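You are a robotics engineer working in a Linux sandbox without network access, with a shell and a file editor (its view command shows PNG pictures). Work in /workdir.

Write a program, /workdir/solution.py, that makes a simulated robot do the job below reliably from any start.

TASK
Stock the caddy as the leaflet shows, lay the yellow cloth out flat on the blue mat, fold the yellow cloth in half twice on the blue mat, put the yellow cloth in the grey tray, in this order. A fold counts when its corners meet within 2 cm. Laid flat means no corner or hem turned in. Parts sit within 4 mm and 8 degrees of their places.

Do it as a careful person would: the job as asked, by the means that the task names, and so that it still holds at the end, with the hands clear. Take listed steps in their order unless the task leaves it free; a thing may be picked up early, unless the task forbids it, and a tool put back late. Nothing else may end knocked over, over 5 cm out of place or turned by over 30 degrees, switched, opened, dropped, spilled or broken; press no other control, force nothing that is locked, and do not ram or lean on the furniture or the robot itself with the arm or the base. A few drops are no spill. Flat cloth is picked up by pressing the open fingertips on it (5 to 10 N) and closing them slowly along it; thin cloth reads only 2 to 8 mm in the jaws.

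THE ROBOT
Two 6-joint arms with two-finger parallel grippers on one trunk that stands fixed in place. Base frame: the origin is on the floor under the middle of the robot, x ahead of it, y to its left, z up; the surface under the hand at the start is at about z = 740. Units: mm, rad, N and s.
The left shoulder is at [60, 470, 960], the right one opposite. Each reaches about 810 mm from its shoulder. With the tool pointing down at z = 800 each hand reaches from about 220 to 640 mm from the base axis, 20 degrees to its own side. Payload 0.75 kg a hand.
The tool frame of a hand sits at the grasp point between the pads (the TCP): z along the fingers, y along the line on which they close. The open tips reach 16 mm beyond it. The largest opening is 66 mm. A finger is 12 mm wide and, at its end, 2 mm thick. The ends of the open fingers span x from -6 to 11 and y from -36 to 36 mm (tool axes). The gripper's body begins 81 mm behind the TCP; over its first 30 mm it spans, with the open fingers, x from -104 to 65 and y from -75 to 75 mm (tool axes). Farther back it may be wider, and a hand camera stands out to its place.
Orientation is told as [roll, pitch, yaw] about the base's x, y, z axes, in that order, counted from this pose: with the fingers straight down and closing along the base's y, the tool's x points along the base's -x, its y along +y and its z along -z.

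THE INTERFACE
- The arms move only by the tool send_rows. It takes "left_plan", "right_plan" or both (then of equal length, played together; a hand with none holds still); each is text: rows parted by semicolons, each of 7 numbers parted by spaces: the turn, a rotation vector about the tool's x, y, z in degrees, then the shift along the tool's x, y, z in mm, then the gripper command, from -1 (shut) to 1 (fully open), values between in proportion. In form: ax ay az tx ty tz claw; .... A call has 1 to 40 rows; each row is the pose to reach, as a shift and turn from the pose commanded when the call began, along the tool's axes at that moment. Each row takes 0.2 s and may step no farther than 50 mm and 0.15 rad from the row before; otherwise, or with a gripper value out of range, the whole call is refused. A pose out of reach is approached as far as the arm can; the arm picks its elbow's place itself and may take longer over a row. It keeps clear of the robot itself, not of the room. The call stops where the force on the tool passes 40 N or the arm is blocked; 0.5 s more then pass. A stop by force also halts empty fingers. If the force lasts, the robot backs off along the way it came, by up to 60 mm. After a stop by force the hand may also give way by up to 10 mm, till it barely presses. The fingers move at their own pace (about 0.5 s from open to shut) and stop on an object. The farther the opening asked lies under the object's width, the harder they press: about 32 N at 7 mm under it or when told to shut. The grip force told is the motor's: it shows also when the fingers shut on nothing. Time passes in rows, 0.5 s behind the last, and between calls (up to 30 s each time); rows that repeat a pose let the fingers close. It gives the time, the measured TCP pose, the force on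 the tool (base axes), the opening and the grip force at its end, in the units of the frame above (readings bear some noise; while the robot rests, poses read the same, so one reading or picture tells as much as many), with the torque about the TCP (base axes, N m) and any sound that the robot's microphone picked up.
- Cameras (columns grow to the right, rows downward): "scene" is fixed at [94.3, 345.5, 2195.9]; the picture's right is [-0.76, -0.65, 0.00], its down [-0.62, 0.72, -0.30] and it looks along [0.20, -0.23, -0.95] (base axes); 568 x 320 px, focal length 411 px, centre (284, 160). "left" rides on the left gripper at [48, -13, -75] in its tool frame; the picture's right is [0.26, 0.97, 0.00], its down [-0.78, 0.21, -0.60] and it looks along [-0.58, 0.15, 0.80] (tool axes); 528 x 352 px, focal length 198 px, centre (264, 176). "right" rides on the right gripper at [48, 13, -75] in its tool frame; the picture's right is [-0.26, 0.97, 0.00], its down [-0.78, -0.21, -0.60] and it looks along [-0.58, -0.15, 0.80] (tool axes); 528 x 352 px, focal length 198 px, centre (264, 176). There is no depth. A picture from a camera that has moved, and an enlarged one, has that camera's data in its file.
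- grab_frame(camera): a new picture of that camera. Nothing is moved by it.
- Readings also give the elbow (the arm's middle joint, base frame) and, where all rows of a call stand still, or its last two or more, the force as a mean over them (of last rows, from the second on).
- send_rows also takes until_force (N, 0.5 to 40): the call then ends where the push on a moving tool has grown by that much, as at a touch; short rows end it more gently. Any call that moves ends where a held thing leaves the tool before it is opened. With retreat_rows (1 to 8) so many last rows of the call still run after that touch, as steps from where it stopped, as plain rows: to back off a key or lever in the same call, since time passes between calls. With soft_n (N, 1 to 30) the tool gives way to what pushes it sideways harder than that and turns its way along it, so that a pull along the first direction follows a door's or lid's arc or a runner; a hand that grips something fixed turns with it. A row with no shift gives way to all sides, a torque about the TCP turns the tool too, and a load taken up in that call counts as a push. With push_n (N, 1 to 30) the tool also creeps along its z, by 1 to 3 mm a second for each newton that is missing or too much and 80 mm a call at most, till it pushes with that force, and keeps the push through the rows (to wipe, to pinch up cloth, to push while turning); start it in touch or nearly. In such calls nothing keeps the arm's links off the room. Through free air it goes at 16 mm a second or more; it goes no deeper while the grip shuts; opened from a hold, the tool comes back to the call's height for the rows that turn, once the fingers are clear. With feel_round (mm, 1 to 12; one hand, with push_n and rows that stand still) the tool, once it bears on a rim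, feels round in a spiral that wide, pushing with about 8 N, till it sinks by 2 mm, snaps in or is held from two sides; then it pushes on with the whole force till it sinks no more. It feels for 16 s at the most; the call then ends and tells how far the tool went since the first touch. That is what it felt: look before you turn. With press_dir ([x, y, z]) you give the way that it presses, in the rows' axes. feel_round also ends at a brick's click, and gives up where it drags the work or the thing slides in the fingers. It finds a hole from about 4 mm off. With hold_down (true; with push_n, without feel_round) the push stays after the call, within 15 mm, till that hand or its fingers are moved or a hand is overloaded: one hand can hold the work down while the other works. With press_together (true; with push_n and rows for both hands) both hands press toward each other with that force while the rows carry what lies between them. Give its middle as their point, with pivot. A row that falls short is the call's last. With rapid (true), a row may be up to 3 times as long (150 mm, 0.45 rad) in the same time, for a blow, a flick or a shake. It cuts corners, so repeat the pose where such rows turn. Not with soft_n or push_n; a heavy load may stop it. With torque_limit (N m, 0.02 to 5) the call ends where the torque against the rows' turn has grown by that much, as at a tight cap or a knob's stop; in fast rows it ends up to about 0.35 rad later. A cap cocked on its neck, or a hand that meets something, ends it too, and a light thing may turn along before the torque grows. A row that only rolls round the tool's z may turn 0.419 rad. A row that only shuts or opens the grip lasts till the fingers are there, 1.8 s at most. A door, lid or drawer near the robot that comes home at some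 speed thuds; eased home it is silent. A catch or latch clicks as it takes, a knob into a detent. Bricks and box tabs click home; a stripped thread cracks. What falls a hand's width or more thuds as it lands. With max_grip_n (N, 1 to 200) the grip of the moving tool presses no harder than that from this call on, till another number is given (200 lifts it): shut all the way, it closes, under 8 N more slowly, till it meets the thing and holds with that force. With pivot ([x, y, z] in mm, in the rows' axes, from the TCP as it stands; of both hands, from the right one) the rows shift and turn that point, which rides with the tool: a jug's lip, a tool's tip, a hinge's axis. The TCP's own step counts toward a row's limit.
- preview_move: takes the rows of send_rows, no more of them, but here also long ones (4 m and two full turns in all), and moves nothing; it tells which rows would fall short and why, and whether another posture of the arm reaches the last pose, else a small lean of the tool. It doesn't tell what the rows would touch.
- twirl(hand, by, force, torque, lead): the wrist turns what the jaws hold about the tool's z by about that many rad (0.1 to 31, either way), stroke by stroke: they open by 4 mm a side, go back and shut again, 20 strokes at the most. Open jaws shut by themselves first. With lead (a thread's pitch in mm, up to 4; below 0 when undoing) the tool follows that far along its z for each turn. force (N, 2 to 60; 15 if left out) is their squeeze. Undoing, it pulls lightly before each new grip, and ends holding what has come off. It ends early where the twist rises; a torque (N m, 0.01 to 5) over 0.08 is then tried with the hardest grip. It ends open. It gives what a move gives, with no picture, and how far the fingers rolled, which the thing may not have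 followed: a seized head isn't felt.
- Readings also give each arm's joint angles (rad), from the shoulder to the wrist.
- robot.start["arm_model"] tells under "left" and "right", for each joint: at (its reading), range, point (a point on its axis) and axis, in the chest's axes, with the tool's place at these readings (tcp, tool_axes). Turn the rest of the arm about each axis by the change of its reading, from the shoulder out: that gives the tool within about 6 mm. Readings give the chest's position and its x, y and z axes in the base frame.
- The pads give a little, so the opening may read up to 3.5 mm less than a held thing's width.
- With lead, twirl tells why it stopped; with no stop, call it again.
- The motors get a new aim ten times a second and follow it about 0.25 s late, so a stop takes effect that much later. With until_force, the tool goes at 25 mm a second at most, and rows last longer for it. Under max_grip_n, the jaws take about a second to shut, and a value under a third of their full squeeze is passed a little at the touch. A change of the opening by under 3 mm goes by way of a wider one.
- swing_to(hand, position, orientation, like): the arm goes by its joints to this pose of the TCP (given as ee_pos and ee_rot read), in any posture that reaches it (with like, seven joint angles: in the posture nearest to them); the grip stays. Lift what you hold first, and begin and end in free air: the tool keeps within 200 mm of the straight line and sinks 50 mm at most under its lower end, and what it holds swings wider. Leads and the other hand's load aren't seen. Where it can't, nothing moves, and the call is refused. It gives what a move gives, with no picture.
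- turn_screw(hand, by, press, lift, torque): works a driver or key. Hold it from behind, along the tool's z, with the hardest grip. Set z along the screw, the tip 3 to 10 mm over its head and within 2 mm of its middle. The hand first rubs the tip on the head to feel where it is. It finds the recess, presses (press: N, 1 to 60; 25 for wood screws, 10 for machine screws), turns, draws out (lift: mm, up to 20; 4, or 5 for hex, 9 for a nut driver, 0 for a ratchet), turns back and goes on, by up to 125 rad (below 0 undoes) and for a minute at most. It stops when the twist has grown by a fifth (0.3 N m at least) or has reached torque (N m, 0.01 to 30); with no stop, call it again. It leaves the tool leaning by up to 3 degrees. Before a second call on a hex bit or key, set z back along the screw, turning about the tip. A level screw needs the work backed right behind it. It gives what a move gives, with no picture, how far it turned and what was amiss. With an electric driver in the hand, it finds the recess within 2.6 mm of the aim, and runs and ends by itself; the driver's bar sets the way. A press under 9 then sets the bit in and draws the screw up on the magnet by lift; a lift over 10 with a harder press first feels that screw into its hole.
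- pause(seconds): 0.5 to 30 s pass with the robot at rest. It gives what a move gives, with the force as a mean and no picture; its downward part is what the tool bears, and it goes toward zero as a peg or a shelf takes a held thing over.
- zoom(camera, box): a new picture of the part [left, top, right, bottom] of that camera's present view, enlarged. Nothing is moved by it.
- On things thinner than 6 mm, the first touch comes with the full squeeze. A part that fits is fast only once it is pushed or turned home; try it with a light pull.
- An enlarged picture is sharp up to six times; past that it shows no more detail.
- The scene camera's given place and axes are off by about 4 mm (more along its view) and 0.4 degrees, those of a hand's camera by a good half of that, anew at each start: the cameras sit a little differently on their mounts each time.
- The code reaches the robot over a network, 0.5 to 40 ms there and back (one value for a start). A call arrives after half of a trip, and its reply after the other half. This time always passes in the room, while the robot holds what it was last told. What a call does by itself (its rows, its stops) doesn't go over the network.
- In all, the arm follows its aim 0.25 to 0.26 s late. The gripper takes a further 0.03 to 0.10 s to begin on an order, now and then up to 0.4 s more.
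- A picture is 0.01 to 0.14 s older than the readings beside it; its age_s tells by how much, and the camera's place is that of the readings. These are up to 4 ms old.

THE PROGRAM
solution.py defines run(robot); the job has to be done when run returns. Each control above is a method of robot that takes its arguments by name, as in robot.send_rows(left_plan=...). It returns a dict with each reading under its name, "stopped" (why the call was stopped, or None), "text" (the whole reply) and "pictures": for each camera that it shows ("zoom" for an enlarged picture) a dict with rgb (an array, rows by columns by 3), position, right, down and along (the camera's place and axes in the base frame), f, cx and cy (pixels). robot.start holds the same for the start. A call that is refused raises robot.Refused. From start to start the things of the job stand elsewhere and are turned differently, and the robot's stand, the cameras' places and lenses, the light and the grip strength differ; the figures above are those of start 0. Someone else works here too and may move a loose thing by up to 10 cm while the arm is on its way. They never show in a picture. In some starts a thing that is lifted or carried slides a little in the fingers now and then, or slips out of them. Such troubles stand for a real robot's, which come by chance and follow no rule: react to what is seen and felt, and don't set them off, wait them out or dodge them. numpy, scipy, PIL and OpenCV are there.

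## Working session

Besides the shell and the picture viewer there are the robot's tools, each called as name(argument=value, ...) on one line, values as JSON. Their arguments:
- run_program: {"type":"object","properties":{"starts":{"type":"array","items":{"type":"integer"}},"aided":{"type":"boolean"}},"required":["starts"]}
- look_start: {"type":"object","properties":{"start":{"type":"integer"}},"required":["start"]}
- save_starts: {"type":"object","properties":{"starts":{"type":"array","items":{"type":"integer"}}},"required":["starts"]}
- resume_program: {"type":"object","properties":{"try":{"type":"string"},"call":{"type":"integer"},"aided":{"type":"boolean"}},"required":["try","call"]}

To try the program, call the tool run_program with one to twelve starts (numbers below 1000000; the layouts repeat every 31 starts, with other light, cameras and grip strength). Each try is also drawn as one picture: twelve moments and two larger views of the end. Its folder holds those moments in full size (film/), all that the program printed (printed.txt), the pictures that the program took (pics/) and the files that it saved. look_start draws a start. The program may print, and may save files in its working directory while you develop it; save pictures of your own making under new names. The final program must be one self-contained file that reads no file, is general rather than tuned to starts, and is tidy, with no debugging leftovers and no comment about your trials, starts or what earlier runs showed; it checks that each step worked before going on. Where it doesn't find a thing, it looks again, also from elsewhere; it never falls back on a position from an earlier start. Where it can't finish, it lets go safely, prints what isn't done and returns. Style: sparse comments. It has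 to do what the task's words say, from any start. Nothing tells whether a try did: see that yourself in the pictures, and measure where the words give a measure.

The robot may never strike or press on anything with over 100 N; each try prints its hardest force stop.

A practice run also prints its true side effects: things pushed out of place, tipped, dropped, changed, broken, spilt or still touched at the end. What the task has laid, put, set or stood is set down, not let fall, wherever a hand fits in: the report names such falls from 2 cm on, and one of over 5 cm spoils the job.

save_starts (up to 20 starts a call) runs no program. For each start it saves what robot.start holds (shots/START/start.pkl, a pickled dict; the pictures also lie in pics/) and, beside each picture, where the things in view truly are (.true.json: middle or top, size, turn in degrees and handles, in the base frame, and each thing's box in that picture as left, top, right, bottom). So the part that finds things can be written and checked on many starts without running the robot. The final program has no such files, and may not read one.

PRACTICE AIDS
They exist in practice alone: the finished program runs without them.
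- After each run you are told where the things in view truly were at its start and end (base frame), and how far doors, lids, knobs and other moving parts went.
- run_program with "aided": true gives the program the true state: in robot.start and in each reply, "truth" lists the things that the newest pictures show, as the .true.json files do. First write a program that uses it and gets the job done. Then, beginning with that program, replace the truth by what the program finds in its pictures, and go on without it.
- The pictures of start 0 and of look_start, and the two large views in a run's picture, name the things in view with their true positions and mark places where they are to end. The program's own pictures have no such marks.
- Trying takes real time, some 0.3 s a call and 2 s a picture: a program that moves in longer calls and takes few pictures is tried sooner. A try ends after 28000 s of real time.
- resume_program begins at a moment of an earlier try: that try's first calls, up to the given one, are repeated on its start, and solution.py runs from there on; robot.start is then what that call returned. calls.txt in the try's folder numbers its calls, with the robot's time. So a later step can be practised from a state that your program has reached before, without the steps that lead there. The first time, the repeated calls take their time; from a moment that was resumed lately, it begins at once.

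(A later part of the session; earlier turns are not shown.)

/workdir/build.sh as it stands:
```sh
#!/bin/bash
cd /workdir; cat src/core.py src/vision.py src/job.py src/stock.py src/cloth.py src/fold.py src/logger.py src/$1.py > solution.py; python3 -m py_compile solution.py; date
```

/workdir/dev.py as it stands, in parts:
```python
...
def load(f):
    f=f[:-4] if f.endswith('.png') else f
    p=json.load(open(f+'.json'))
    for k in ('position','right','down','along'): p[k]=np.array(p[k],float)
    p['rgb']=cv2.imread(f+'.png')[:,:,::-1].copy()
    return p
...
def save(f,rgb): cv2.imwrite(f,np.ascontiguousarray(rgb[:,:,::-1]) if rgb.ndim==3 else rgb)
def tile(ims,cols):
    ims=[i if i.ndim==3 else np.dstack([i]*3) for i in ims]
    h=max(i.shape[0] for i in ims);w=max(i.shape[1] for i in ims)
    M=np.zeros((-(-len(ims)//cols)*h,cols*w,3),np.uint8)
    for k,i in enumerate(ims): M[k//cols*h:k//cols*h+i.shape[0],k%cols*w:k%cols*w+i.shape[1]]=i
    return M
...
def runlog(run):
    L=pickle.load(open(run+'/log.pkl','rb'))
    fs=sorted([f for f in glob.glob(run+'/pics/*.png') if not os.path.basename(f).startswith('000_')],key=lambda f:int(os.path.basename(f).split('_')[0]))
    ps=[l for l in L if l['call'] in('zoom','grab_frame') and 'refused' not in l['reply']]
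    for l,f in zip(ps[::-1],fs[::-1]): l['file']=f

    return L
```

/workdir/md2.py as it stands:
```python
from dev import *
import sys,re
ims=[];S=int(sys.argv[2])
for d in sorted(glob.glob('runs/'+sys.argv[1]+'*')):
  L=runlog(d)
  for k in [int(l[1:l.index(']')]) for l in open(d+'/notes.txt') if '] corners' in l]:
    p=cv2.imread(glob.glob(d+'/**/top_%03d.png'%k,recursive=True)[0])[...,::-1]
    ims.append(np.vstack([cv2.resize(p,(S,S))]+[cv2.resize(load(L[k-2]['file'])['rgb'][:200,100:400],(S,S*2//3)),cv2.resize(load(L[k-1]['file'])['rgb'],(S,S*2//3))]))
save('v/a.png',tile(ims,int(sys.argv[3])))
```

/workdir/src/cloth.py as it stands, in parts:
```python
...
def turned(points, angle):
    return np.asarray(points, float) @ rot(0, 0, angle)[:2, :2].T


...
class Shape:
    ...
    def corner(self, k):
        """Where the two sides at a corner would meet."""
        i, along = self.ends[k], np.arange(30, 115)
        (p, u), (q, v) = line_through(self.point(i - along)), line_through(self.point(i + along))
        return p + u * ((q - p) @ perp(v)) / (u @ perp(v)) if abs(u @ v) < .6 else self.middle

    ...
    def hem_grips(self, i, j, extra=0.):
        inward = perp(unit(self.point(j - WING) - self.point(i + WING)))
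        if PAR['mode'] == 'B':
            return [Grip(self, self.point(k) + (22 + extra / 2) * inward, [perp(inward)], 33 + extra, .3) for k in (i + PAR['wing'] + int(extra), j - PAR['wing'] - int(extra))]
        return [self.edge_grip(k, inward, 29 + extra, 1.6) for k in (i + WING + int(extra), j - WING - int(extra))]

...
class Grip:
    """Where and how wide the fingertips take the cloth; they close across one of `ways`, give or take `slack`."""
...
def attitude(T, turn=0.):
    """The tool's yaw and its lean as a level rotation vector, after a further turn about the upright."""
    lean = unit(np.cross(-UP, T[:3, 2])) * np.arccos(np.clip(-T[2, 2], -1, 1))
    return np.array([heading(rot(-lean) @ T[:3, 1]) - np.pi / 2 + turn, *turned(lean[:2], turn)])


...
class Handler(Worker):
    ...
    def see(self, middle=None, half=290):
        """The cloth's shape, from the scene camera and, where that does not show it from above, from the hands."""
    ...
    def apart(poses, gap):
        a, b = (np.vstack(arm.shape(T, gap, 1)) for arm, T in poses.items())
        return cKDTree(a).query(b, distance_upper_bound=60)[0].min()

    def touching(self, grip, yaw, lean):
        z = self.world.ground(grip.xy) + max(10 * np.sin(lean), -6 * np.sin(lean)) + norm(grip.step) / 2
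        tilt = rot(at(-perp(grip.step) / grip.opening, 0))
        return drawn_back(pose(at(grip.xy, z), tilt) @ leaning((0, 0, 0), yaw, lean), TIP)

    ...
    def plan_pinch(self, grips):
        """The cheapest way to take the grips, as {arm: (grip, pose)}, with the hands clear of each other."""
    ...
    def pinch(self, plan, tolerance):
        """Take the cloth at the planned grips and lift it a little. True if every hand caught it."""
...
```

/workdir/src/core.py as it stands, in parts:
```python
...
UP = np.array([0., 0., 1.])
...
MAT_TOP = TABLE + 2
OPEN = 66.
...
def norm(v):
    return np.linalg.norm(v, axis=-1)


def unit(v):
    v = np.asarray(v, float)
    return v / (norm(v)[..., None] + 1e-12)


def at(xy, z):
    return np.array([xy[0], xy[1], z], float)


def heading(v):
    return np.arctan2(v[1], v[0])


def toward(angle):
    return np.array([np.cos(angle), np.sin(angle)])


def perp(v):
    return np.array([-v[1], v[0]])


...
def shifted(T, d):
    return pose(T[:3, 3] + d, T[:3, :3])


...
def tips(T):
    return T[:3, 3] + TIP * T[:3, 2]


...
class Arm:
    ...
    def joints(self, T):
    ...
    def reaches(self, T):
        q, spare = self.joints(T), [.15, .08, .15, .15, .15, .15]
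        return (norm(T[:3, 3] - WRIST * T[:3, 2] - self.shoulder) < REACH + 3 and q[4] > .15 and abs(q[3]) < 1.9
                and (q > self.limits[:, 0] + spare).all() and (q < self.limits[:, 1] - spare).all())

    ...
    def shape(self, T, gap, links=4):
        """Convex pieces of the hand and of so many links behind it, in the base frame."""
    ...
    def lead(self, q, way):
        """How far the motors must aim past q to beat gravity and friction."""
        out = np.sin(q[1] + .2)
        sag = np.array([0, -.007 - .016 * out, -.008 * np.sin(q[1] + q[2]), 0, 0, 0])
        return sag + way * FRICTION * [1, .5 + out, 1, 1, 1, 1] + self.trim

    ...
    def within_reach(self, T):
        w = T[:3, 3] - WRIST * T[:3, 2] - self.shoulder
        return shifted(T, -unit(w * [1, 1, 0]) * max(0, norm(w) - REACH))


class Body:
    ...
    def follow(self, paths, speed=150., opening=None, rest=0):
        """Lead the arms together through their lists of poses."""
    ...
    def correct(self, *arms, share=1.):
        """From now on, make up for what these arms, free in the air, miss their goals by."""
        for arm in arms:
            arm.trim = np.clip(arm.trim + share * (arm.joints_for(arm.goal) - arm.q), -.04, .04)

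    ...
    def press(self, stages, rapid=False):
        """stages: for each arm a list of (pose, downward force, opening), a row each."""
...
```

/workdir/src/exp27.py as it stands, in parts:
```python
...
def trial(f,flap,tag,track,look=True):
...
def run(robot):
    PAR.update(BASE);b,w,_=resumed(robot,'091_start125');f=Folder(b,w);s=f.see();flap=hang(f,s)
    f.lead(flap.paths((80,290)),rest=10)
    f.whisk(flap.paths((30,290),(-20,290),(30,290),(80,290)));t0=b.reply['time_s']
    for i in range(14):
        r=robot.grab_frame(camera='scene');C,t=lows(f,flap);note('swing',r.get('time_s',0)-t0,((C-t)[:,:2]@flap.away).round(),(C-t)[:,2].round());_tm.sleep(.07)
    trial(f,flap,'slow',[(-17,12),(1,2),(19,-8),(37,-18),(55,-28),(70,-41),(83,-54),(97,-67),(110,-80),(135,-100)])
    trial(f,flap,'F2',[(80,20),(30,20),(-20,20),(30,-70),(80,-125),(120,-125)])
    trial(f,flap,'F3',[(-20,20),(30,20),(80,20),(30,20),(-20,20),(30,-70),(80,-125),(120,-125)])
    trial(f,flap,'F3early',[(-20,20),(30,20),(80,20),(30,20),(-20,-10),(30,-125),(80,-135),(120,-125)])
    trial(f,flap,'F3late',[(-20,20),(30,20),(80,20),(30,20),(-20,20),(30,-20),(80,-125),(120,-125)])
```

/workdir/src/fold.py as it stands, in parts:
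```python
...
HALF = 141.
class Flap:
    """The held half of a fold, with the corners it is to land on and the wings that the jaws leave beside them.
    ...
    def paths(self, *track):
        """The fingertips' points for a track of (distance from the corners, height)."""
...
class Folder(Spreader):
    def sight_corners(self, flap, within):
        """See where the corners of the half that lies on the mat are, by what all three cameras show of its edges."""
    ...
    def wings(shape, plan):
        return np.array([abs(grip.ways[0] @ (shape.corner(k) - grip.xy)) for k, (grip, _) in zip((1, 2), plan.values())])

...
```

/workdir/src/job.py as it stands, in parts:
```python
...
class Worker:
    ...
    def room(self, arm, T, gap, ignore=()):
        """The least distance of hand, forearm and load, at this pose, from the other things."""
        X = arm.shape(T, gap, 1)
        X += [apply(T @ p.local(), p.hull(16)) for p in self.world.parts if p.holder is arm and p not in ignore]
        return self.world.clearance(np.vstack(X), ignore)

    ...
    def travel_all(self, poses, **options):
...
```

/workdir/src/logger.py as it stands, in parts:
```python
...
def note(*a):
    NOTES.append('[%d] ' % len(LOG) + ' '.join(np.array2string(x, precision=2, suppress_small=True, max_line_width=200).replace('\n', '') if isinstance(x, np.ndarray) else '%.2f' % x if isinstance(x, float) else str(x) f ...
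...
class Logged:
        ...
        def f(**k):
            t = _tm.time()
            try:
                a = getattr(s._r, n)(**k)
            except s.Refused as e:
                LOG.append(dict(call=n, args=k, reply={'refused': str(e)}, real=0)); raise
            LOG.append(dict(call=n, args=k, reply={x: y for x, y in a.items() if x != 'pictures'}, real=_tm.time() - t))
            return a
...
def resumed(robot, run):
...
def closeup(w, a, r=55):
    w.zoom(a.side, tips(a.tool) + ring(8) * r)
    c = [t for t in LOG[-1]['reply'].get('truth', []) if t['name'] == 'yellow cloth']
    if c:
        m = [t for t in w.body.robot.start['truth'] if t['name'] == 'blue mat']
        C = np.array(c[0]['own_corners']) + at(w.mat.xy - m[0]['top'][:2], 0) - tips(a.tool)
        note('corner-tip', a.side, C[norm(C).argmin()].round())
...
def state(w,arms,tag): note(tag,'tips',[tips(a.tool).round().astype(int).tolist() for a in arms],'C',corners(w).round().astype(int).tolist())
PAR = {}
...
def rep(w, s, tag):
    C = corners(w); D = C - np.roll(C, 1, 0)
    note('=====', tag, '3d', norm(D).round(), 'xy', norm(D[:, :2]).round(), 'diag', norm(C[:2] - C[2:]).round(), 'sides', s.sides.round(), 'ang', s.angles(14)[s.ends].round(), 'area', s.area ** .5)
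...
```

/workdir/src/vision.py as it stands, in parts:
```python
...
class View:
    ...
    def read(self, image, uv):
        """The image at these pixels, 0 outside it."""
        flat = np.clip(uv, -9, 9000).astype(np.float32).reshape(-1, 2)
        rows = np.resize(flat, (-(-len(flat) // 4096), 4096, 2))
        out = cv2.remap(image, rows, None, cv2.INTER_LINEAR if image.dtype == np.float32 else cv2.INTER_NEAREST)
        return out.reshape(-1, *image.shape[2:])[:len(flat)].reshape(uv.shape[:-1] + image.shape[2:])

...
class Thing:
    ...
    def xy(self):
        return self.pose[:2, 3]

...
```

View /workdir/v/a.png

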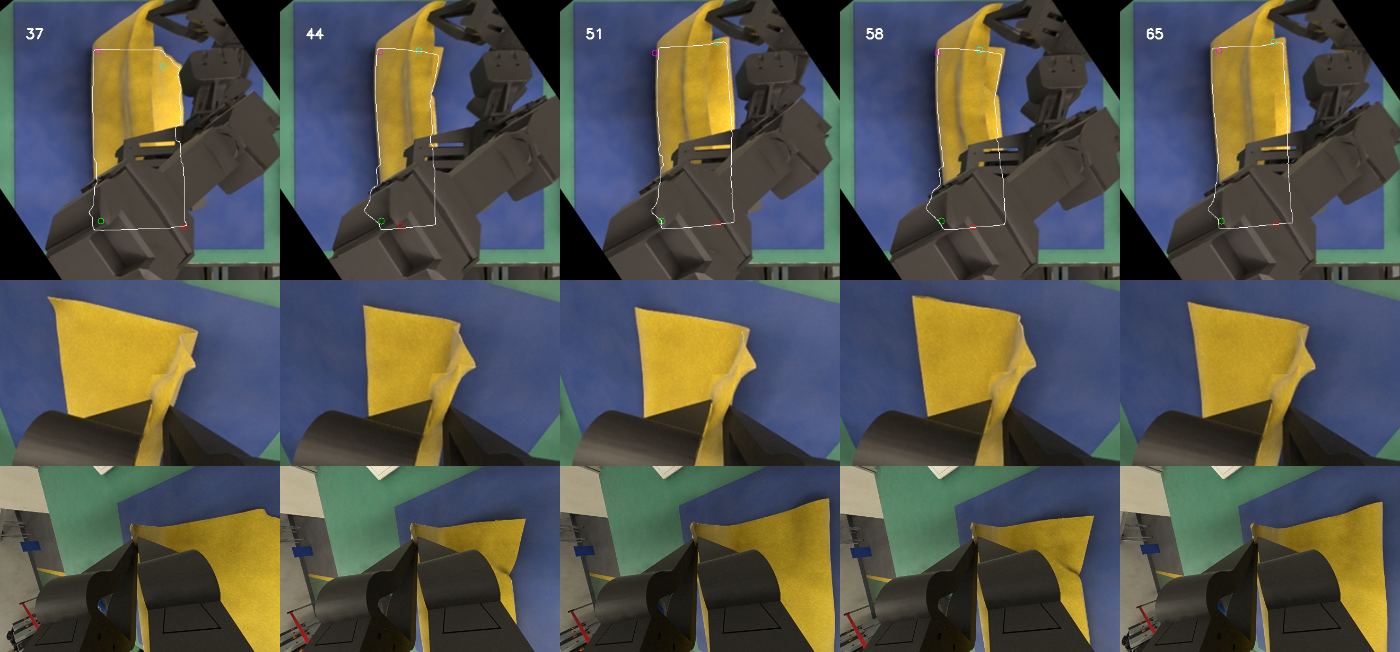

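```bash
cd /workdir && python - <<'E'
import pickle
L=pickle.load(open('runs/093_start125/log.pkl','rb'))
for l in L[14:32]: print(l['call'],l['reply'].get('time_s'),l['reply'].get('taken'),l['reply']['text'][:60].replace('\n',' '))
E
nproc; which gcc cc; python -c "import numba" 2>&1 | tail -1
```

```text
send_rows 510.2 None time_s: 510.2 left_ee_pos: [344.1, -17.8, 1043.3] left_ee_ro
send_rows 512.0 None time_s: 512.0 left_ee_pos: [346.0, -18.5, 1043.1] left_ee_ro
grab_frame None  taken
grab_frame None  taken
grab_frame None  taken
grab_frame None  taken
grab_frame None  taken
grab_frame None  taken
grab_frame None  taken
grab_frame None  taken
grab_frame None  taken
grab_frame None  taken
grab_frame None  taken
grab_frame None  taken
grab_frame None  taken
grab_frame None  taken
send_rows 515.5 None time_s: 515.5 left_ee_pos: [344.8, -109.5, 1036.9] left_ee_r
send_rows 517.5 None time_s: 517.5 left_ee_pos: [345.8, -110.3, 1019.5] left_ee_r
2
ModuleNotFoundError: No module named 'numba'which: no gcc in (/usr/local/sbin:/usr/local/bin:/usr/sbin:/usr/bin:/sbin:/bin)
which: no cc in (/usr/local/sbin:/usr/local/bin:/usr/sbin:/usr/bin:/sbin:/bin)
```

```bash
cd /workdir && cat > chain.py <<'E'
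import numpy as np
H=11.2;N=24;G=9810.
def sim(rows,T,ma=1.,vt=900.,lin=0.,curl=0.,mu=.5,c=16.,yld=.6,rec=None,iso=True,lag=.12):
    """rows (B,R,2) hand positions each .2 s, first = start"""
    rows=np.asarray(rows,float);B=len(rows);dt=.001;f=lambda a:np.broadcast_to(np.asarray(a,float),(B,))[:,None]
    ma,vt,lin,curl,mu,c=map(f,(ma,vt,lin,curl,mu,c))
    R=rows[...,0]+1j*rows[...,1];rest=np.zeros((B,N-2));rest[:,-2:]=curl/2
    ang=-np.pi/2+np.c_[np.zeros((B,1)),np.cumsum(rest,1)]
    x=R[:,:1]+np.c_[np.zeros((B,1)),np.cumsum(H*np.exp(1j*ang),1)];v=0*x;h=R[:,0].copy();K=G*c**3/H**2;out=[];touch=np.full(B,np.nan)
    for n in range(int(T/dt)):
        t=n*dt;u=np.clip((t-(.25-lag))/.2,0,R.shape[1]-1.0001);i=int(u);h+=(R[:,i]+(u-i)*(R[:,i+1]-R[:,i])-h)*dt/lag
        e=np.diff(x,axis=1);e/=abs(e);th=np.angle(e[:,1:]/e[:,:-1]);rest=np.clip(rest,th-yld,th+yld);M=np.pad(K*(th-rest),((0,0),(1,1)))
        F=1j*e*np.diff(M,axis=1)/H;a=-1j*G+np.pad(F,((0,0),(1,0)))-np.pad(F,((0,0),(0,1)))
        nn=1j*np.c_[e[:,:1],e];vn=(v*nn.conj()).real;a-=nn*vn*(abs(vn)*G/vt**2+lin)
        v=v+a*dt/(1+ma);v[:,1:-1]+=.02*(v[:,2:]+v[:,:-2]-2*v[:,1:-1]);p=x+v*dt
        for it in range(2):
            for o in (0,1):
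                p[:,0]=h;d=p[:,o+1::2]-p[:,o:-1:2];d*=.5*(1-H/abs(d));p[:,o+1::2]-=d;p[:,o:-1:2]+=d
        p[:,0]=h;pen=np.maximum(-p.imag,0);p+=1j*pen-np.clip((p-x).real,-mu*pen,mu*pen)
        new=np.isnan(touch)&(pen.max(1)>0);touch[new]=np.degrees(np.angle((p[:,-1]-p[:,-2])*1j))[new]
        v=(p-x)/dt;x=p
        if rec and n%rec==0: out.append(x.copy())
    return x,touch,np.array(out)
if __name__=='__main__':
    import itertools
    P=np.array(list(itertools.product([0,.4,.7,1,1.3,1.7],[400,550,700,900,1200,1800,5000],[0,1,2,4])))
    rows=np.tile([(80,290),(30,290),(-20,290),(30,290),(80,290)],(len(P),1,1))
    x,_,o=sim(rows,3,*P.T,rec=10);y=o[:,:,-1].real-80;t=np.arange(len(y))*.01
    D=np.array([[8,40,51,47,37,14,-14,-36,-49,-53,-41,-22,-6,9],[37,63,71,62,42,12,-10,-22,-27,-21,-4,11,22,28]]).mean(0);res=[]
    for k in range(len(P)):
        res.append(min((np.std(np.interp(1.3+t0+np.arange(14)*s,t,y[:,k])-D).round(1),t0,s,*P[k]) for t0 in(0,.03,.06) for s in(.075,.085,.096,.105)))
    for r in sorted(res)[:10]: print(np.array(r))
E
time python chain.py
```

```text
[1.4e+00 0.0e+00 9.6e-02 7.0e-01 1.2e+03 2.0e+00]
[3.1e+00 0.0e+00 9.6e-02 7.0e-01 5.0e+03 4.0e+00]
[3.80e+00 3.00e-02 1.05e-01 1.00e+00 9.00e+02 1.00e+00]
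[4.1e+00 0.0e+00 9.6e-02 7.0e-01 9.0e+02 1.0e+00]
[4.70e+00 3.00e-02 1.05e-01 1.00e+00 1.20e+03 2.00e+00]
[4.8e+00 0.0e+00 9.6e-02 7.0e-01 9.0e+02 0.0e+00]
[4.90e+00 6.00e-02 1.05e-01 1.00e+00 1.80e+03 4.00e+00]
[5.00e+00 3.00e-02 1.05e-01 1.00e+00 5.00e+03 4.00e+00]
[5.70e+00 6.00e-02 1.05e-01 1.00e+00 7.00e+02 0.00e+00]
[6.00e+00 6.00e-02 1.05e-01 1.00e+00 9.00e+02 2.00e+00]
real	0m1.232s
user	0m1.293s
sys	0m0.028s
```

```bash
cd /workdir && cat > ch2.py <<'E'
from chain import *
import cv2
L=257
def pad(tr,n=16): tr=[(s,L+z) for s,z in tr];return tr+tr[-1:]*(n-len(tr))
def draw(o,ks,step=1):
    ims=[]
    for k in ks:
        im=np.full((340,400,3),255,np.uint8)
        for j,x in enumerate(o[::step,k]): cv2.polylines(im,[np.int32(np.c_[x.real+190,330-x.imag])],False,[int(c) for c in cv2.applyColorMap(np.uint8([[255*j*step/len(o)]]),2)[0,0]],1,16)
        ims.append(im)
    cv2.imwrite('v/a.png',np.hstack(ims))
if __name__=='__main__':
  T=[[(-17,12),(1,2),(19,-8),(37,-18),(55,-28),(70,-41),(83,-54),(97,-67),(110,-80),(135,-100)],[(80,20),(30,20),(-20,20),(30,-70),(80,-125),(120,-125)],[(-20,20),(30,20),(80,20),(30,20),(-20,20),(30,-70),(80,-125),(120,-125)],[(-20,20),(30,20),(80,20),(30,20),(-20,-10),(30,-125),(80,-135),(120,-125)],[(-20,20),(30,20),(80,20),(30,20),(-20,20),(30,-20),(80,-125),(120,-125)]]
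  for curl in (0,.3,.6,.9):
    x,t,o=sim([pad(k) for k in T],3,.7,1200,2,curl,rec=100);print(curl,(x[:,-1].real-x.real.min(1)).round(),x[:,-1].real.round(),t.round())
E
python ch2.py
```

```text
0 [ 0. 56. 67. 78. 45.] [-10.  58.  82. 111.  42.] [-5. 24. 44. 58. 26.]
0.3 [ 0. 56. 67. 78. 45.] [ -1.  58.  82. 112.  43.] [ 3. 35. 56. 68. 34.]
0.6 [ 0. 56. 67. 78. 45.] [ -1.  58.  82. 112.  43.] [11. 44. 64. 80. 42.]
0.9 [ 0. 56. 67. 78. 45.] [ -1.  59.  82. 112.  43.] [18. 53. 72. 91. 50.]
```

```bash
cd /workdir && cat > ch3.py <<'E'
from ch2 import *
import sys
rng=np.random.default_rng(0);n=int(sys.argv[1]);lo=float(sys.argv[2]);hi=float(sys.argv[3]);step=float(sys.argv[4])
def fix(P):
    P=P.copy();P[...,1]=np.clip(P[...,1],-140,60);P[:,0,1]=np.maximum(P[:,0,1],20);P[:,-1]=hi+65,-125
    P[...,0]=np.clip(P[...,0],lo,hi+np.clip(-P[...,1]+20,0,130)/2)
    for i in range(n-2,-1,-1):
        d=P[:,i]-P[:,i+1];P[:,i]=P[:,i+1]+d*np.minimum(1,step/(np.linalg.norm(d,axis=1,keepdims=True)+1e-9))
    return P
def ev(P):
    s=0
    for dz,ma,vt in((-12,.55,1400),(12,.85,1000)):
        x,t,_=sim(P+[0,L+dz],n*.2+.7,ma,vt,2,.8,c=20);s=s+np.nan_to_num(t,nan=90)+(x[:,-1].real-x.real.min(1))*2+np.maximum(x[:,-1].real-(hi-90),0)/3
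    return s/2
m=np.c_[np.linspace(hi,hi,n)*.4,np.linspace(40,-20,n)];sd=np.full((n,2),60.)
for it in range(22):
    P=fix(m+sd*rng.normal(size=(150,n,2)));s=ev(P);e=P[s.argsort()[:18]];m=e.mean(0);sd=.7*e.std(0)+.35*sd+1
print(s.min(),fix(m[None])[0].round().astype(int).tolist())
x,t,o=sim(fix(m[None])+[0,L],n*.2+.7,.7,1200,2,.8,c=20,rec=80);draw(o,[0]);print(t)
E
(python ch3.py 8 -25 110 140 > o1 &  python ch3.py 11 -25 110 140 >o2; wait); cat o1 o2; python - <<'E'
from ch2 import *
T=[[(-17,12),(1,2),(19,-8),(37,-18),(55,-28),(70,-41),(83,-54),(97,-67),(110,-80),(135,-100)],[(-25,15),(110,0),(170,-90),(175,-125)],[(-25,15),(75,0),(150,-60),(175,-125)],[(-25,15),(20,0),(65,-20),(105,-45),(145,-80),(175,-125)]]
x,t,o=sim([pad(k) for k in T],3,.7,1200,2,.8,c=20,rec=100);print((x[:,-1].real-x.real.min(1)).round(),x[:,-1].real.round(),t.round())
E
```

```text
-105.25437157556283 [[-1, 37], [125, -17], [109, 36], [-23, 33], [113, 8], [74, 5], [75, -133], [175, -125]]
[-111.59653975]
-80.0009805849588 [[108, 22], [-24, 54], [109, 17], [68, 2], [59, -136], [35, -55], [-11, 14], [48, 24], [85, -12], [85, -111], [175, -125]]
[-82.76528235]
[0. 0. 0. 0.] [-0. 51. 39. 21.] [ 20. -28. -17.  11.]
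```

```bash
cd /workdir && cat > ch4.py <<'E'
from ch2 import *
import itertools
T=[]
for pre in ([],[(110,25),(42,25)],[(110,25),(65,25),(20,25)],[(110,25),(42,25),(-25,25)],[(110,25),(-25,25),(-25,25)]):
  for a,za,zb,zc in itertools.product((45,80,110),(20,-5),(0,-30,-60,-90),(-70,-125)):
    T.append(pre+[(-25,25),(a,za),(min(a+100,120-zb/2),zb),(175,min(zb,zc)),(175,-125)])
R=[]
for dz,ma,vt,lag in ((-14,.55,1400,.12),(14,.85,1000,.12),(14,.55,1200,.2),(-14,.85,1200,.2),(0,.7,1200,.07)):
    x,t,o=sim(np.array([pad(k,9) for k in T])+[0,dz],2.3,ma,vt,2,.8,c=20,lag=lag);R.append(t)
R=np.array(R).T
for n in range(5):
  for k in n*48+R[n*48:n*48+48].max(1).argsort()[:3]: print(T[k],R[k].round())
k=R.max(1).argmin();x,t,o=sim([pad(T[k],9)],2.3,.7,1200,2,.8,c=20,rec=80);draw(o,[0])
E
python ch4.py
```

```text
[(-25, 25), (110, 20), (150.0, -60), (175, -125), (175, -125)] [-28. -26. -11. -19. -39.]
[(-25, 25), (110, 20), (150.0, -60), (175, -70), (175, -125)] [-28. -26.  -9. -20. -43.]
[(-25, 25), (110, -5), (135.0, -30), (175, -125), (175, -125)] [-30. -30.  -8. -23. -41.]
[(110, 25), (42, 25), (-25, 25), (110, 20), (165.0, -90), (175, -125), (175, -125)] [-58. -50. -26. -42. -80.]
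[(110, 25), (42, 25), (-25, 25), (110, -5), (150.0, -60), (175, -125), (175, -125)] [-59. -55. -24. -46. -86.]
[(110, 25), (42, 25), (-25, 25), (110, 20), (165.0, -90), (175, -90), (175, -125)] [-59. -43. -23. -42. -75.]
[(110, 25), (65, 25), (20, 25), (-25, 25), (110, -5), (165.0, -90), (175, -125), (175, -125)] [-54. -51. -28. -42. -71.]
[(110, 25), (65, 25), (20, 25), (-25, 25), (110, -5), (165.0, -90), (175, -90), (175, -125)] [-55. -46. -27. -43. -72.]
[(110, 25), (65, 25), (20, 25), (-25, 25), (110, -5), (150.0, -60), (175, -125), (175, -125)] [-53. -49. -26. -42. -73.]
[(110, 25), (42, 25), (-25, 25), (-25, 25), (110, -5), (165.0, -90), (175, -125), (175, -125)] [-49. -46. -27. -38. -66.]
[(110, 25), (42, 25), (-25, 25), (-25, 25), (110, -5), (165.0, -90), (175, -90), (175, -125)] [-50. -45. -26. -39. -67.]
[(110, 25), (42, 25), (-25, 25), (-25, 25), (110, 20), (165.0, -90), (175, -125), (175, -125)] [-47. -44. -24. -36. -62.]
[(110, 25), (-25, 25), (-25, 25), (-25, 25), (110, -5), (150.0, -60), (175, -125), (175, -125)] [-30. -35. -22. -29. -32.]
[(110, 25), (-25, 25), (-25, 25), (-25, 25), (110, -5), (150.0, -60), (175, -70), (175, -125)] [-30. -36. -21. -31. -39.]
[(110, 25), (-25, 25), (-25, 25), (-25, 25), (110, 20), (150.0, -60), (175, -125), (175, -125)] [-25. -33. -20. -28. -21.]
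```

```bash
cd /workdir; python - <<'E'
s=open('src/exp27.py').read()
s=s[:s.index("    f.lead(flap.paths((80,290)),rest=10)")]+'''    trial(f,flap,'one',[(-25,25),(110,15),(150,-60),(170,-125)])
    trial(f,flap,'back',[(110,25),(42,25),(-25,25),(110,0),(150,-65),(170,-125)])
    trial(f,flap,'back100',[(80,25),(30,25),(-20,25),(85,0),(150,-65),(170,-125)])
    trial(f,flap,'slow',[(-17,12),(1,2),(19,-8),(37,-18),(55,-28),(70,-41),(83,-54),(97,-67),(110,-80),(135,-100)])
    trial(f,flap,'back',[(110,25),(42,25),(-25,25),(110,0),(150,-65),(170,-125)])
'''
open('src/exp27.py','w').write(s)
E
./build.sh exp27
```

```text
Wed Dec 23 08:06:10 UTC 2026
```

resume_program(try="091_start125", call=315, aided=true)

```text
start 125: the program ran to its end; ended at 547 s after 49 calls; force stops 0; side effects: clean cloth is still touched; picture: runs/094_start125/film.png
truly, at the start (base frame, mm): cleaning caddy middle [369.0, 323.0, 757.0], turned -94.0 degrees; alcohol dispenser middle [740.0, 273.0, 789.0], turned 45.0 degrees; flux remover can middle [587.0, 228.0, 802.0], turned 25.0 degrees; lacquer bottle middle [573.0, 460.0, 786.0], turned -50.0 degrees; swab tube middle [653.0, 276.0, 792.0], turned 6.0 degrees; flux bottle middle [327.0, 96.0, 792.0], turned 149.0 degrees; solder tube middle [531.0, 203.0, 780.0], turned 97.0 degrees; yellow cloth middle [639.0, -377.0, 756.0], its own corners [[586.0, -391.0, 740.0], [625.0, -458.0, 751.0], [759.0, -335.0, 741.0], [601.0, -328.0, 741.0]], 28% lying open; blue mat top [475.0, -40.0, 742.0], turned -90.0 degrees; clean tray top [408.0, -375.0, 744.0], turned -90.0 degrees; grey tray middle [408.0, -375.0, 750.0], turned -90.0 degrees
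truly, at the end (base frame, mm): cleaning caddy middle [369.0, 323.0, 757.0], turned -94.0 degrees; alcohol dispenser middle [399.0, 382.0, 794.0], turned -58.0 degrees; flux remover can middle [397.0, 315.0, 807.0], turned -36.0 degrees; lacquer bottle middle [393.0, 255.0, 791.0], turned 39.0 degrees; swab tube middle [337.0, 386.0, 797.0], turned 7.0 degrees; flux bottle middle [335.0, 318.0, 795.0], turned -155.0 degrees; solder tube middle [331.0, 260.0, 785.0], turned 119.0 degrees; yellow cloth middle [450.0, 23.0, 778.0], its own corners [[312.0, -70.0, 754.0], [326.0, 19.0, 840.0], [593.0, 27.0, 855.0], [566.0, -37.0, 743.0]], 50% lying open; blue mat top [475.0, -40.0, 742.0], turned -90.0 degrees; clean tray top [408.0, -375.0, 744.0], turned -90.0 degrees; leaflet middle [835.0, -23.0, 873.0], turned -91.0 degrees; grey tray middle [408.0, -375.0, 750.0], turned -90.0 degrees
```

```bash
cd /workdir; grep -aE 'swing|TRIAL| up |Error|real' runs/094*/notes.txt; grep -aB2 'TRIAL back ' runs/094*/notes.txt | head -3; python md2.py 094 240 5
```

```text
[13] up tips [[311, 117, 767], [292, -110, 763]] C [[557, 146, 743], [304, 138, 756], [292, -128, 761], [541, -129, 761]]
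[18] TRIAL one True dt 1.71 hang [23. 35.] landed [ 86. 103.] end [ 86. 103.] z [11.  1.] len 254 x [ 4. 30.]
[25] TRIAL back True dt 1.76 hang [30. 43.] landed [46. 85.] end [45. 85.] z [12.  1.] len 254 x [-4. 25.]
[32] TRIAL back100 True dt 1.63 hang [26. 44.] landed [24. 54.] end [26. 54.] z [12.  1.] len 254 x [ 3. 30.]
[39] TRIAL slow True dt 2.29 hang [11. 24.] landed [-2. 17.] end [ 7. 26.] z [12.  1.] len 254 x [ 5. 31.]
[46] TRIAL back True dt 1.64 hang [29. 36.] landed [42. 74.] end [40. 74.] z [12.  1.] len 256 x [-1. 25.]
[49] real 134.40 cpu 8.98
[23] steer room [60, 60] apart 40.17 short [0, 0] end [[0, -8, -2], [0, 1, -1]]
[24] steer room [60, 60] apart 32.57 short [0, 0] end [[0, -7, -2], [0, 31, -25]]
[25] TRIAL back True dt 1.76 hang [30. 43.] landed [46. 85.] end [45. 85.] z [12.  1.] len 254 x [-4. 25.]
```

View /workdir/v/a.png

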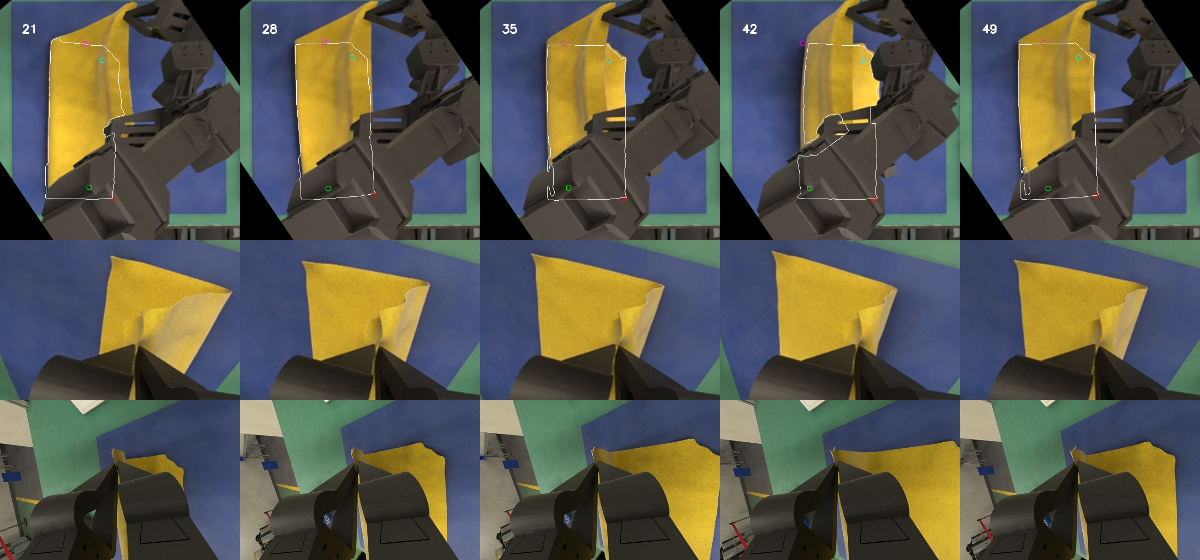

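```bash
cd /workdir && python - <<'E'
s=open('src/exp27.py').read()
s=s[:s.index("    trial(f,flap,'one'")]+'''    trial(f,flap,'back',[(60,25),(-8,25),(-75,25),(60,0),(120,-80),(150,-125)])
    trial(f,flap,'back2',[(60,25),(-8,25),(-75,25),(60,-10),(100,-125),(150,-125)])
'''
open('src/exp27.py','w').write(s)
E
./build.sh exp27
```

```text
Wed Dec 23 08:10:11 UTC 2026
```

resume_program(try="091_start125", call=315, aided=true)

```text
start 125: the program ran to its end; ended at 523 s after 29 calls; force stops 0; side effects: clean cloth is still touched; picture: runs/095_start125/film.png
truly, at the start (base frame, mm): cleaning caddy middle [369.0, 323.0, 757.0], turned -94.0 degrees; alcohol dispenser middle [740.0, 273.0, 789.0], turned 45.0 degrees; flux remover can middle [587.0, 228.0, 802.0], turned 25.0 degrees; lacquer bottle middle [573.0, 460.0, 786.0], turned -50.0 degrees; swab tube middle [653.0, 276.0, 792.0], turned 6.0 degrees; flux bottle middle [327.0, 96.0, 792.0], turned 149.0 degrees; solder tube middle [531.0, 203.0, 780.0], turned 97.0 degrees; yellow cloth middle [639.0, -377.0, 756.0], its own corners [[586.0, -391.0, 740.0], [625.0, -458.0, 751.0], [759.0, -335.0, 741.0], [601.0, -328.0, 741.0]], 28% lying open; blue mat top [475.0, -40.0, 742.0], turned -90.0 degrees; clean tray top [408.0, -375.0, 744.0], turned -90.0 degrees; grey tray middle [408.0, -375.0, 750.0], turned -90.0 degrees
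truly, at the end (base frame, mm): cleaning caddy middle [369.0, 323.0, 757.0], turned -94.0 degrees; alcohol dispenser middle [399.0, 382.0, 794.0], turned -58.0 degrees; flux remover can middle [397.0, 315.0, 807.0], turned -36.0 degrees; lacquer bottle middle [393.0, 255.0, 791.0], turned 39.0 degrees; swab tube middle [337.0, 386.0, 797.0], turned 7.0 degrees; flux bottle middle [335.0, 318.0, 795.0], turned -155.0 degrees; solder tube middle [331.0, 260.0, 785.0], turned 119.0 degrees; yellow cloth middle [446.0, 10.0, 786.0], its own corners [[304.0, -84.0, 755.0], [323.0, 29.0, 859.0], [592.0, 29.0, 868.0], [557.0, -64.0, 743.0]], 50% lying open; blue mat top [475.0, -40.0, 742.0], turned -90.0 degrees; clean tray top [408.0, -375.0, 744.0], turned -90.0 degrees; leaflet middle [835.0, -23.0, 873.0], turned -91.0 degrees; grey tray middle [408.0, -375.0, 750.0], turned -90.0 degrees
```

```bash
cd /workdir; grep -aE 'swing|TRIAL| up |Error|real' runs/095*/notes.txt; grep -aB3 'TRIAL back ' runs/095*/notes.txt | head -3
```

```text
[14] up tips [[313, 114, 772], [296, -104, 772]] C [[552, 150, 743], [316, 137, 767], [297, -123, 770], [540, -126, 761]]
[19] TRIAL back True dt 1.87 hang [47. 52.] landed [41. 75.] end [42. 75.] z [13.  1.] len 253 x [ 1. 30.]
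[26] TRIAL back2 True dt 1.75 hang [57. 53.] landed [ 9. 30.] end [26. 47.] z [13.  1.] len 254 x [ 7. 34.]
[29] real 85.29 cpu 4.66
[16] steer room [60, 60] apart 54.91 short [0, 0] end [[0, -15, -12], [0, 26, -26]]
[17] steer room [60, 60] apart 56.35 short [0, 0] end [[0, -6, -5], [0, 4, -4]]
[18] steer room [60, 60] apart 42.65 short [0, 0] end [[0, -9, -8], [0, 33, -25]]
```

```bash
cd /workdir; cat > src/exp28.py <<'E'
BASE=dict(rounds=10,lag1=0,lag2=4,mode='E',wing=21,modes='E',tilt=.65)
class F2(Folder):
    def fold_over(self, shape, plan, lag, thickness, share):
        way, corners = unit([1, -1, -1, 1] @ shape.quad), np.array([shape.corner(0), shape.corner(3)])
        drag = np.clip(corners[:, 0].min() - HALF - max(self.world.mat.xy[0] - 175, 270), 0, 150)
        flap = Flap(self.arms, corners - drag * way, self.wings(shape, plan), -way, share)
        first = {arm: attitude(arm.goal) for arm in plan}
        def go(*track, speed=90):
            return self.lead(flap.paths(*(row[:2] for row in track)), speed=speed,
                             wanted={arm: [first[arm] + row[2] * PAR['tilt'] * np.r_[0, perp(way)] for row in track] for arm in plan})
        on = 251 - drag
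        go((on * .6 + 167 * .4, 65, 0), (167, 128, 0), (HALF, 116, 0))
        for track, within in (([(80 + lag, 80, .3)], 60), ([(50 + lag, 50, .8), (25 + lag, 25, 1)], 22)):
            state(self.world, self.arms, 'mid')
            self.body.correct(*self.arms, share=.6)
            self.sight_corners(flap, within)
            go(*track)
        state(self.world, self.arms, 'end')
        go((26 + lag, thickness + 9, 1))
        for a in plan: closeup(self.world,a)
        spots = {arm: tips(arm.goal)[:2] for arm in plan}
        def tr(rows):
            self.body.press({a:[(a.within_reach(shifted(a.goal,at(spots[a]+s*way,MAT_TOP+thickness+z)-tips(a.goal))),0,o) for s,z,o in rows] for a in plan})
        tr([(0,9,8),(0,10,16),(0,11,24),(0,11,24)]);state(self.world, self.arms, 'open')
        for a in plan: closeup(self.world,a)
        tr([(6,13,24),(12,16,24),(18,22,24),(18,36,24),(10,55,24)]);state(self.world, self.arms, 'let go')
        for a in plan: closeup(self.world,a,70)
    def turn_strip(self, shape, turn, goal):
        axis, body = perp(toward(shape.angle)), self.body
        def way(arm, s, side):
            out = []
            for t in np.linspace(0, 1, 19):
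                along = turned(axis, t * turn)
                grip = Grip(shape, shape.middle + t * (goal - shape.middle) + s * 100 * along, [along], OPEN)
                out.append(next(T for lean in sorted(np.arange(-.8, .81, .02), key=abs) for T in [self.touching(grip, heading(along) + side, lean)] if arm.reaches(T) or abs(lean)>.79))
            return out
        ways = {arm: min((way(arm, s, side) for side in (0, np.pi)), key=lambda w: max(abs(arm.joints(T)[5]) for T in w)) for arm, s in zip(self.arms, (1, -1))}
        note('turn', [int(min(self.room(a, T, 66) for T in w)) for a, w in ways.items()], min(self.apart(dict(zip(ways, Ts)), 66) for Ts in zip(*ways.values())))
        self.travel_all({arm: shifted(w[0], 35 * UP) for arm, w in ways.items()}, opening=OPEN)
        body.correct(*ways)
        body.follow({arm: [shifted(w[0], 6 * UP)] for arm, w in ways.items()}, speed=60)
        for part in (slice(0,1),slice(1,7),slice(7,None)):
            note(body.press({arm: [(shifted(T, 3 * UP), 6, OPEN) for T in w[part]] for arm, w in ways.items()}),[a.force.round() for a in ways]);state(self.world, self.arms, 'turned')
        body.follow({arm: [shifted(arm.goal, 45 * UP)] for arm in ways}, speed=90)
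@logged
def run(robot):
    PAR.update(BASE);b,w,_=resumed(robot,'091_start125');f=F2(b,w);s=f.see()
    plan = f.plan_pinch(s.hem_grips(*s.ends[1:3], 0));assert f.pinch(plan,15);state(w,plan,'up')
    f.fold_over(s,plan,0,3.5,.5);s=f.see();rep(w,s,'fold1')
    f.turn_strip(s,np.pi/2-s.angle,np.array([435,-10]));s=f.see();rep(w,s,'turned')
E
./build.sh exp28; cat t.py; cat dry.py | head -50; cat cl.py
```

```text
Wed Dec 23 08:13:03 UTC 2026
from dry import *
exec(open('src/exp26.py').read());PAR.update(BASE);Folder.unmoved=lambda *a:True
for run,call,fn,a in (('042_start45',5,'first_fold',[0]),('042_start45',26,'second_fold',[0]),('074_start45',52,'into_tray',[np.array([-1,0])]),*[('032_start%d'%s,c,'flatten',[]) for s,c in ((36,210),(44,292))]):
    b,w=dry(run,call,'032_start45' if '45' in run else None);f=Folder(b,w);NOTES.clear();PAR.update(rounds=1,mode='B')
    s=f.see()
    try: getattr(f,fn)(s,*a)
    except Failed: pass
    print('---',run,fn,*[n[:130] for n in NOTES if any(k in n for k in('plan','corners','flaw'))],sep='\n')
# dry run: a kinematic robot that shows stored pictures
from hv import *
class Dry:
    Refused=Exception
    def __init__(s,b): s.b=b;s.start=b.robot.start;s.t=0
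    def send_rows(s,**k):
        r=dict(stopped=None,text='',time_s=s.t)
        for h,a in s.b.arms.items():
            T,g=a.read,a.gap
            if h+'_plan' in k:
                v=np.array(k[h+'_plan'].split(';')[-1].split(),float);q=a.joints(a.aim@pose(v[3:6],rot(np.radians(v[:3]))));T=a.forward(q-a.lead(q,a.way));g=max(2,(v[6]+1)*33)
            r.update({h+'_ee_pos':T[:3,3],h+'_ee_rot':Rotation.from_matrix(T[:3,:3]@DOWN).as_euler('xyz'),h+'_finger_gap':g,h+'_contact_force':[0,0,0]})
        return r
    def grab_frame(s,camera,box=None):
        if camera=='scene': p=s.pic
        else:
            a=s.b.arms[camera];C=a.read@a.mount;p=dict(s.start['pictures'][camera],position=C[:3,3],right=C[:3,0],down=C[:3,1],along=C[:3,2]);p['rgb']=0*p['rgb']
        return dict(pictures={camera:p,'zoom':p})
    zoom=grab_frame
import lib
def dry(run,call,base=None):
    b,w=world_of(base or run);L=runlog('runs/'+run);b.take([l['reply'] for l in L[:call] if 'left_ee_pos' in l['reply']][-1])
    for a in b.arms.values(): a.aim=a.read;a.goal=a.tool
    b.robot=Dry(b);b.robot.pic=load(L[call-1]['file']);lib.show=lambda *a:0;lib.state=lambda *a:0
    return b,w
if __name__=='__main__':
    for run,call in (('031_start10',241),('031_start13',212),('031_start5',261),('031_start12',254)):
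        b,w=dry(run,call);f=Folder(b,w);NOTES.clear()
        def stop(a): Folder.put_down(f,a);raise StopIteration
        f.put_down=stop
        try: f.flatten()
        except StopIteration: pass
        print('\n'.join(n for n in NOTES if 'press' not in n and 'shut' not in n and 'room [60, 60]' not in n and 'unmoved' not in n))
# cl.py cols size runs : close-ups kept with keep(close=tag)
from dev import *
import sys
ims=[];S=int(sys.argv[2])
for d in sorted(sum([glob.glob('runs/'+a+'*') for a in sys.argv[3:]],[])):
    L=runlog(d)
    for i,l in enumerate(L):
        if 'close' in l.get('extra',{}):
            p=load(l['file'])['rgb'];p=cv2.resize(p,(S,int(S*p.shape[0]/p.shape[1])),interpolation=cv2.INTER_AREA);t=l['extra']['close']
            cv2.putText(p,d[-2:]+':%d '%(i+1)+(t if isinstance(t,str) else ''),(3,16),0,.5,(255,0,0),2);ims.append(p)
save('v/a.png',tile(ims,int(sys.argv[1])))
```

resume_program(try="091_start125", call=315, aided=true)

```text
start 125: the program ran to its end; ended at 542 s after 47 calls; force stops 0; side effects: none; picture: runs/096_start125/film.png
truly, at the start (base frame, mm): cleaning caddy middle [369.0, 323.0, 757.0], turned -94.0 degrees; alcohol dispenser middle [740.0, 273.0, 789.0], turned 45.0 degrees; flux remover can middle [587.0, 228.0, 802.0], turned 25.0 degrees; lacquer bottle middle [573.0, 460.0, 786.0], turned -50.0 degrees; swab tube middle [653.0, 276.0, 792.0], turned 6.0 degrees; flux bottle middle [327.0, 96.0, 792.0], turned 149.0 degrees; solder tube middle [531.0, 203.0, 780.0], turned 97.0 degrees; yellow cloth middle [639.0, -377.0, 756.0], its own corners [[586.0, -391.0, 740.0], [625.0, -458.0, 751.0], [759.0, -335.0, 741.0], [601.0, -328.0, 741.0]], 28% lying open; blue mat top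 [475.0, -40.0, 742.0], turned -90.0 degrees; clean tray top [408.0, -375.0, 744.0], turned -90.0 degrees; grey tray middle [408.0, -375.0, 750.0], turned -90.0 degrees
truly, at the end (base frame, mm): cleaning caddy middle [368.0, 343.0, 757.0], turned -99.0 degrees; alcohol dispenser middle [402.0, 398.0, 794.0], turned -62.0 degrees; flux remover can middle [395.0, 332.0, 807.0], turned -41.0 degrees; lacquer bottle middle [386.0, 273.0, 791.0], turned 33.0 degrees; flux bottle middle [333.0, 342.0, 795.0], turned -162.0 degrees; solder tube middle [323.0, 283.0, 785.0], turned 124.0 degrees; yellow cloth middle [423.0, 5.0, 745.0], its own corners [[397.0, 156.0, 743.0], [389.0, 146.0, 767.0], [547.0, -73.0, 759.0], [551.0, -83.0, 747.0]], 50% lying open; blue mat top [475.0, -40.0, 742.0], turned -90.0 degrees; clean tray top [408.0, -375.0, 744.0], turned -90.0 degrees; grey tray middle [408.0, -375.0, 750.0], turned -90.0 degrees
```

```bash
cd /workdir; cut -c1-210 runs/096*/notes.txt
```

```text
[3] site 23.63 [443.88  -5.16] 0.00
[5] cloth [[ 568  145  743] [ 294  138  743] [ 283 -129  743] [ 558 -127  762]] 0.97 762.00 area 280.99 [273 274 268 275]
[5] plan 1.59 [('left', [311.0, 117.0], 0, 2, 38), ('right', [292.0, -109.0], 0, 6, 38)]
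[7] unmoved 3.82
[8] unmoved 10.3786
[12] nipped [2.2, 2.0] [[4.0, -3.0, 4.0], [1.0, -3.0, 0.0]] [[-2.0, 2.0, 22.0], [2.0, -1.0, 20.0]]
[13] up tips [[310, 118, 765], [291, -111, 762]] C [[544, 154, 743], [316, 140, 761], [292, -130, 761], [539, -120, 761]]
[13] steer room [42, 39] apart 30.78 short [0, 0] end [[0, 0, 0], [0, 0, 0]]
[14] mid tips [[313, 123, 859], [306, -104, 858]] C [[458, 173, 741], [317, 144, 854], [306, -122, 857], [463, -99, 762]]
[17] corners [[457.0, 174.0], [469.0, -105.0]] guess [[ 452.  148.] [ 446. -134.]] 168 [0, 1]
[17] steer room [60, 60] apart 29.68 short [0, 0] end [[0, 0, -7], [0, 0, -7]]
[18] mid tips [[380, 146, 822], [389, -83, 821]] C [[480, 177, 741], [384, 167, 817], [389, -100, 820], [452, -94, 762]]
[21] corners [[480.0, 178.0], [457.0, -98.0]] guess [[ 457.  174.] [ 469. -105.]] 57 [0]
[21] steer room [56, 60] apart 29.88 short [0, 0] end [[0, 0, -12], [0, 0, -17]]
[22] end tips [[434, 146, 767], [442, -80, 767]] C [[482, 177, 741], [437, 167, 763], [442, -97, 766], [452, -95, 762]]
[22] steer room [60, 60] apart 30.32 short [0, 0] end [[0, 0, -8], [0, 0, -17]]
[24] corner-tip left [ 4. 21. -4.]
[25] corner-tip right [  0. -18.  -1.]
[26] open tips [[432, 145, 756], [442, -79, 754]] C [[482, 177, 741], [429, 171, 756], [446, -97, 757], [457, -102, 753]]
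[27] corner-tip left [-3. 26.  0.]
[28] corner-tip right [  3. -18.   3.]
[29] let go tips [[442, 148, 801], [452, -80, 801]] C [[482, 177, 741], [442, 166, 763], [459, -93, 760], [459, -103, 749]]
[30] corner-tip left [  0.  18. -38.]
[31] corner-tip right [  7. -13. -41.]
[36] cloth [[ 481  176  741] [ 441  165  762] [ 458  -93  760] [ 458 -103  749]] 0.49 762.00 area 198.51 [281  46 259  14]
[36] ===== fold1 3d [281.  46. 260.  15.] xy [281.  41. 260.  10.] diag [272. 270.] sides [122. 286. 135. 276.] ang [108. 112. 110. 138.] area 198.51
[36] turn [35, 49] 2.04
[39] True [array([-3.,  4., 38.]), array([-2., -4.,  7.])]
[39] turned tips [[426, 131, 770], [408, -64, 744]] C [[482, 177, 741], [442, 166, 762], [462, -95, 758], [460, -103, 745]]
[40] True [array([-2.,  3., 28.]), array([-10., -13.,   1.])]
[40] turned tips [[386, 102, 768], [472, -71, 744]] C [[434, 175, 741], [403, 147, 763], [532, -71, 758], [538, -79, 745]]
[41] True [array([-2.,  7., 27.]), array([ -4., -10.,   4.])]
[41] turned tips [[369, 107, 747], [498, -89, 758]] C [[416, 158, 743], [395, 142, 756], [559, -78, 759], [562, -88, 747]]
[47] cloth [[401 160 743] [393 150 767] [551 -68 759] [555 -78 747]] 0.50 767.00 area 199.12 [284  27 270  16]
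[47] ===== turned 3d [284.  27. 270.  16.] xy [284.  13. 270.  11.] diag [274. 281.] sides [126. 294. 126. 284.] ang [ 98. 113. 106. 118.] area 199.12
[47] real 125.90 cpu 3.33
```

```bash
cd /workdir && cat > pv.py <<'E'
# pv.py NNN size cols call|tCALL ...
from dev import *
import sys
d=glob.glob('runs/'+sys.argv[1].replace('_','_start')+'*')[0];L=runlog(d);S=int(sys.argv[2]);ims=[]
for a in sys.argv[4:]:
    p=cv2.imread(glob.glob(d+'/**/top_%03d.png'%int(a[1:]),recursive=True)[0])[...,::-1] if a[0]=='t' else load(L[int(a)-1]['file'])['rgb']
    k=S/max(p.shape);p=cv2.resize(p,None,fx=k,fy=k,interpolation=cv2.INTER_AREA);cv2.putText(p,a,(3,14),0,.45,(255,0,0),1);ims.append(p)
save('v/a.png',tile(ims,int(sys.argv[3])))
E
python pv.py 096 300 5 t17 t21 t36 t47 20 24 27 30 25 28 31
```

```text
(no output)
```

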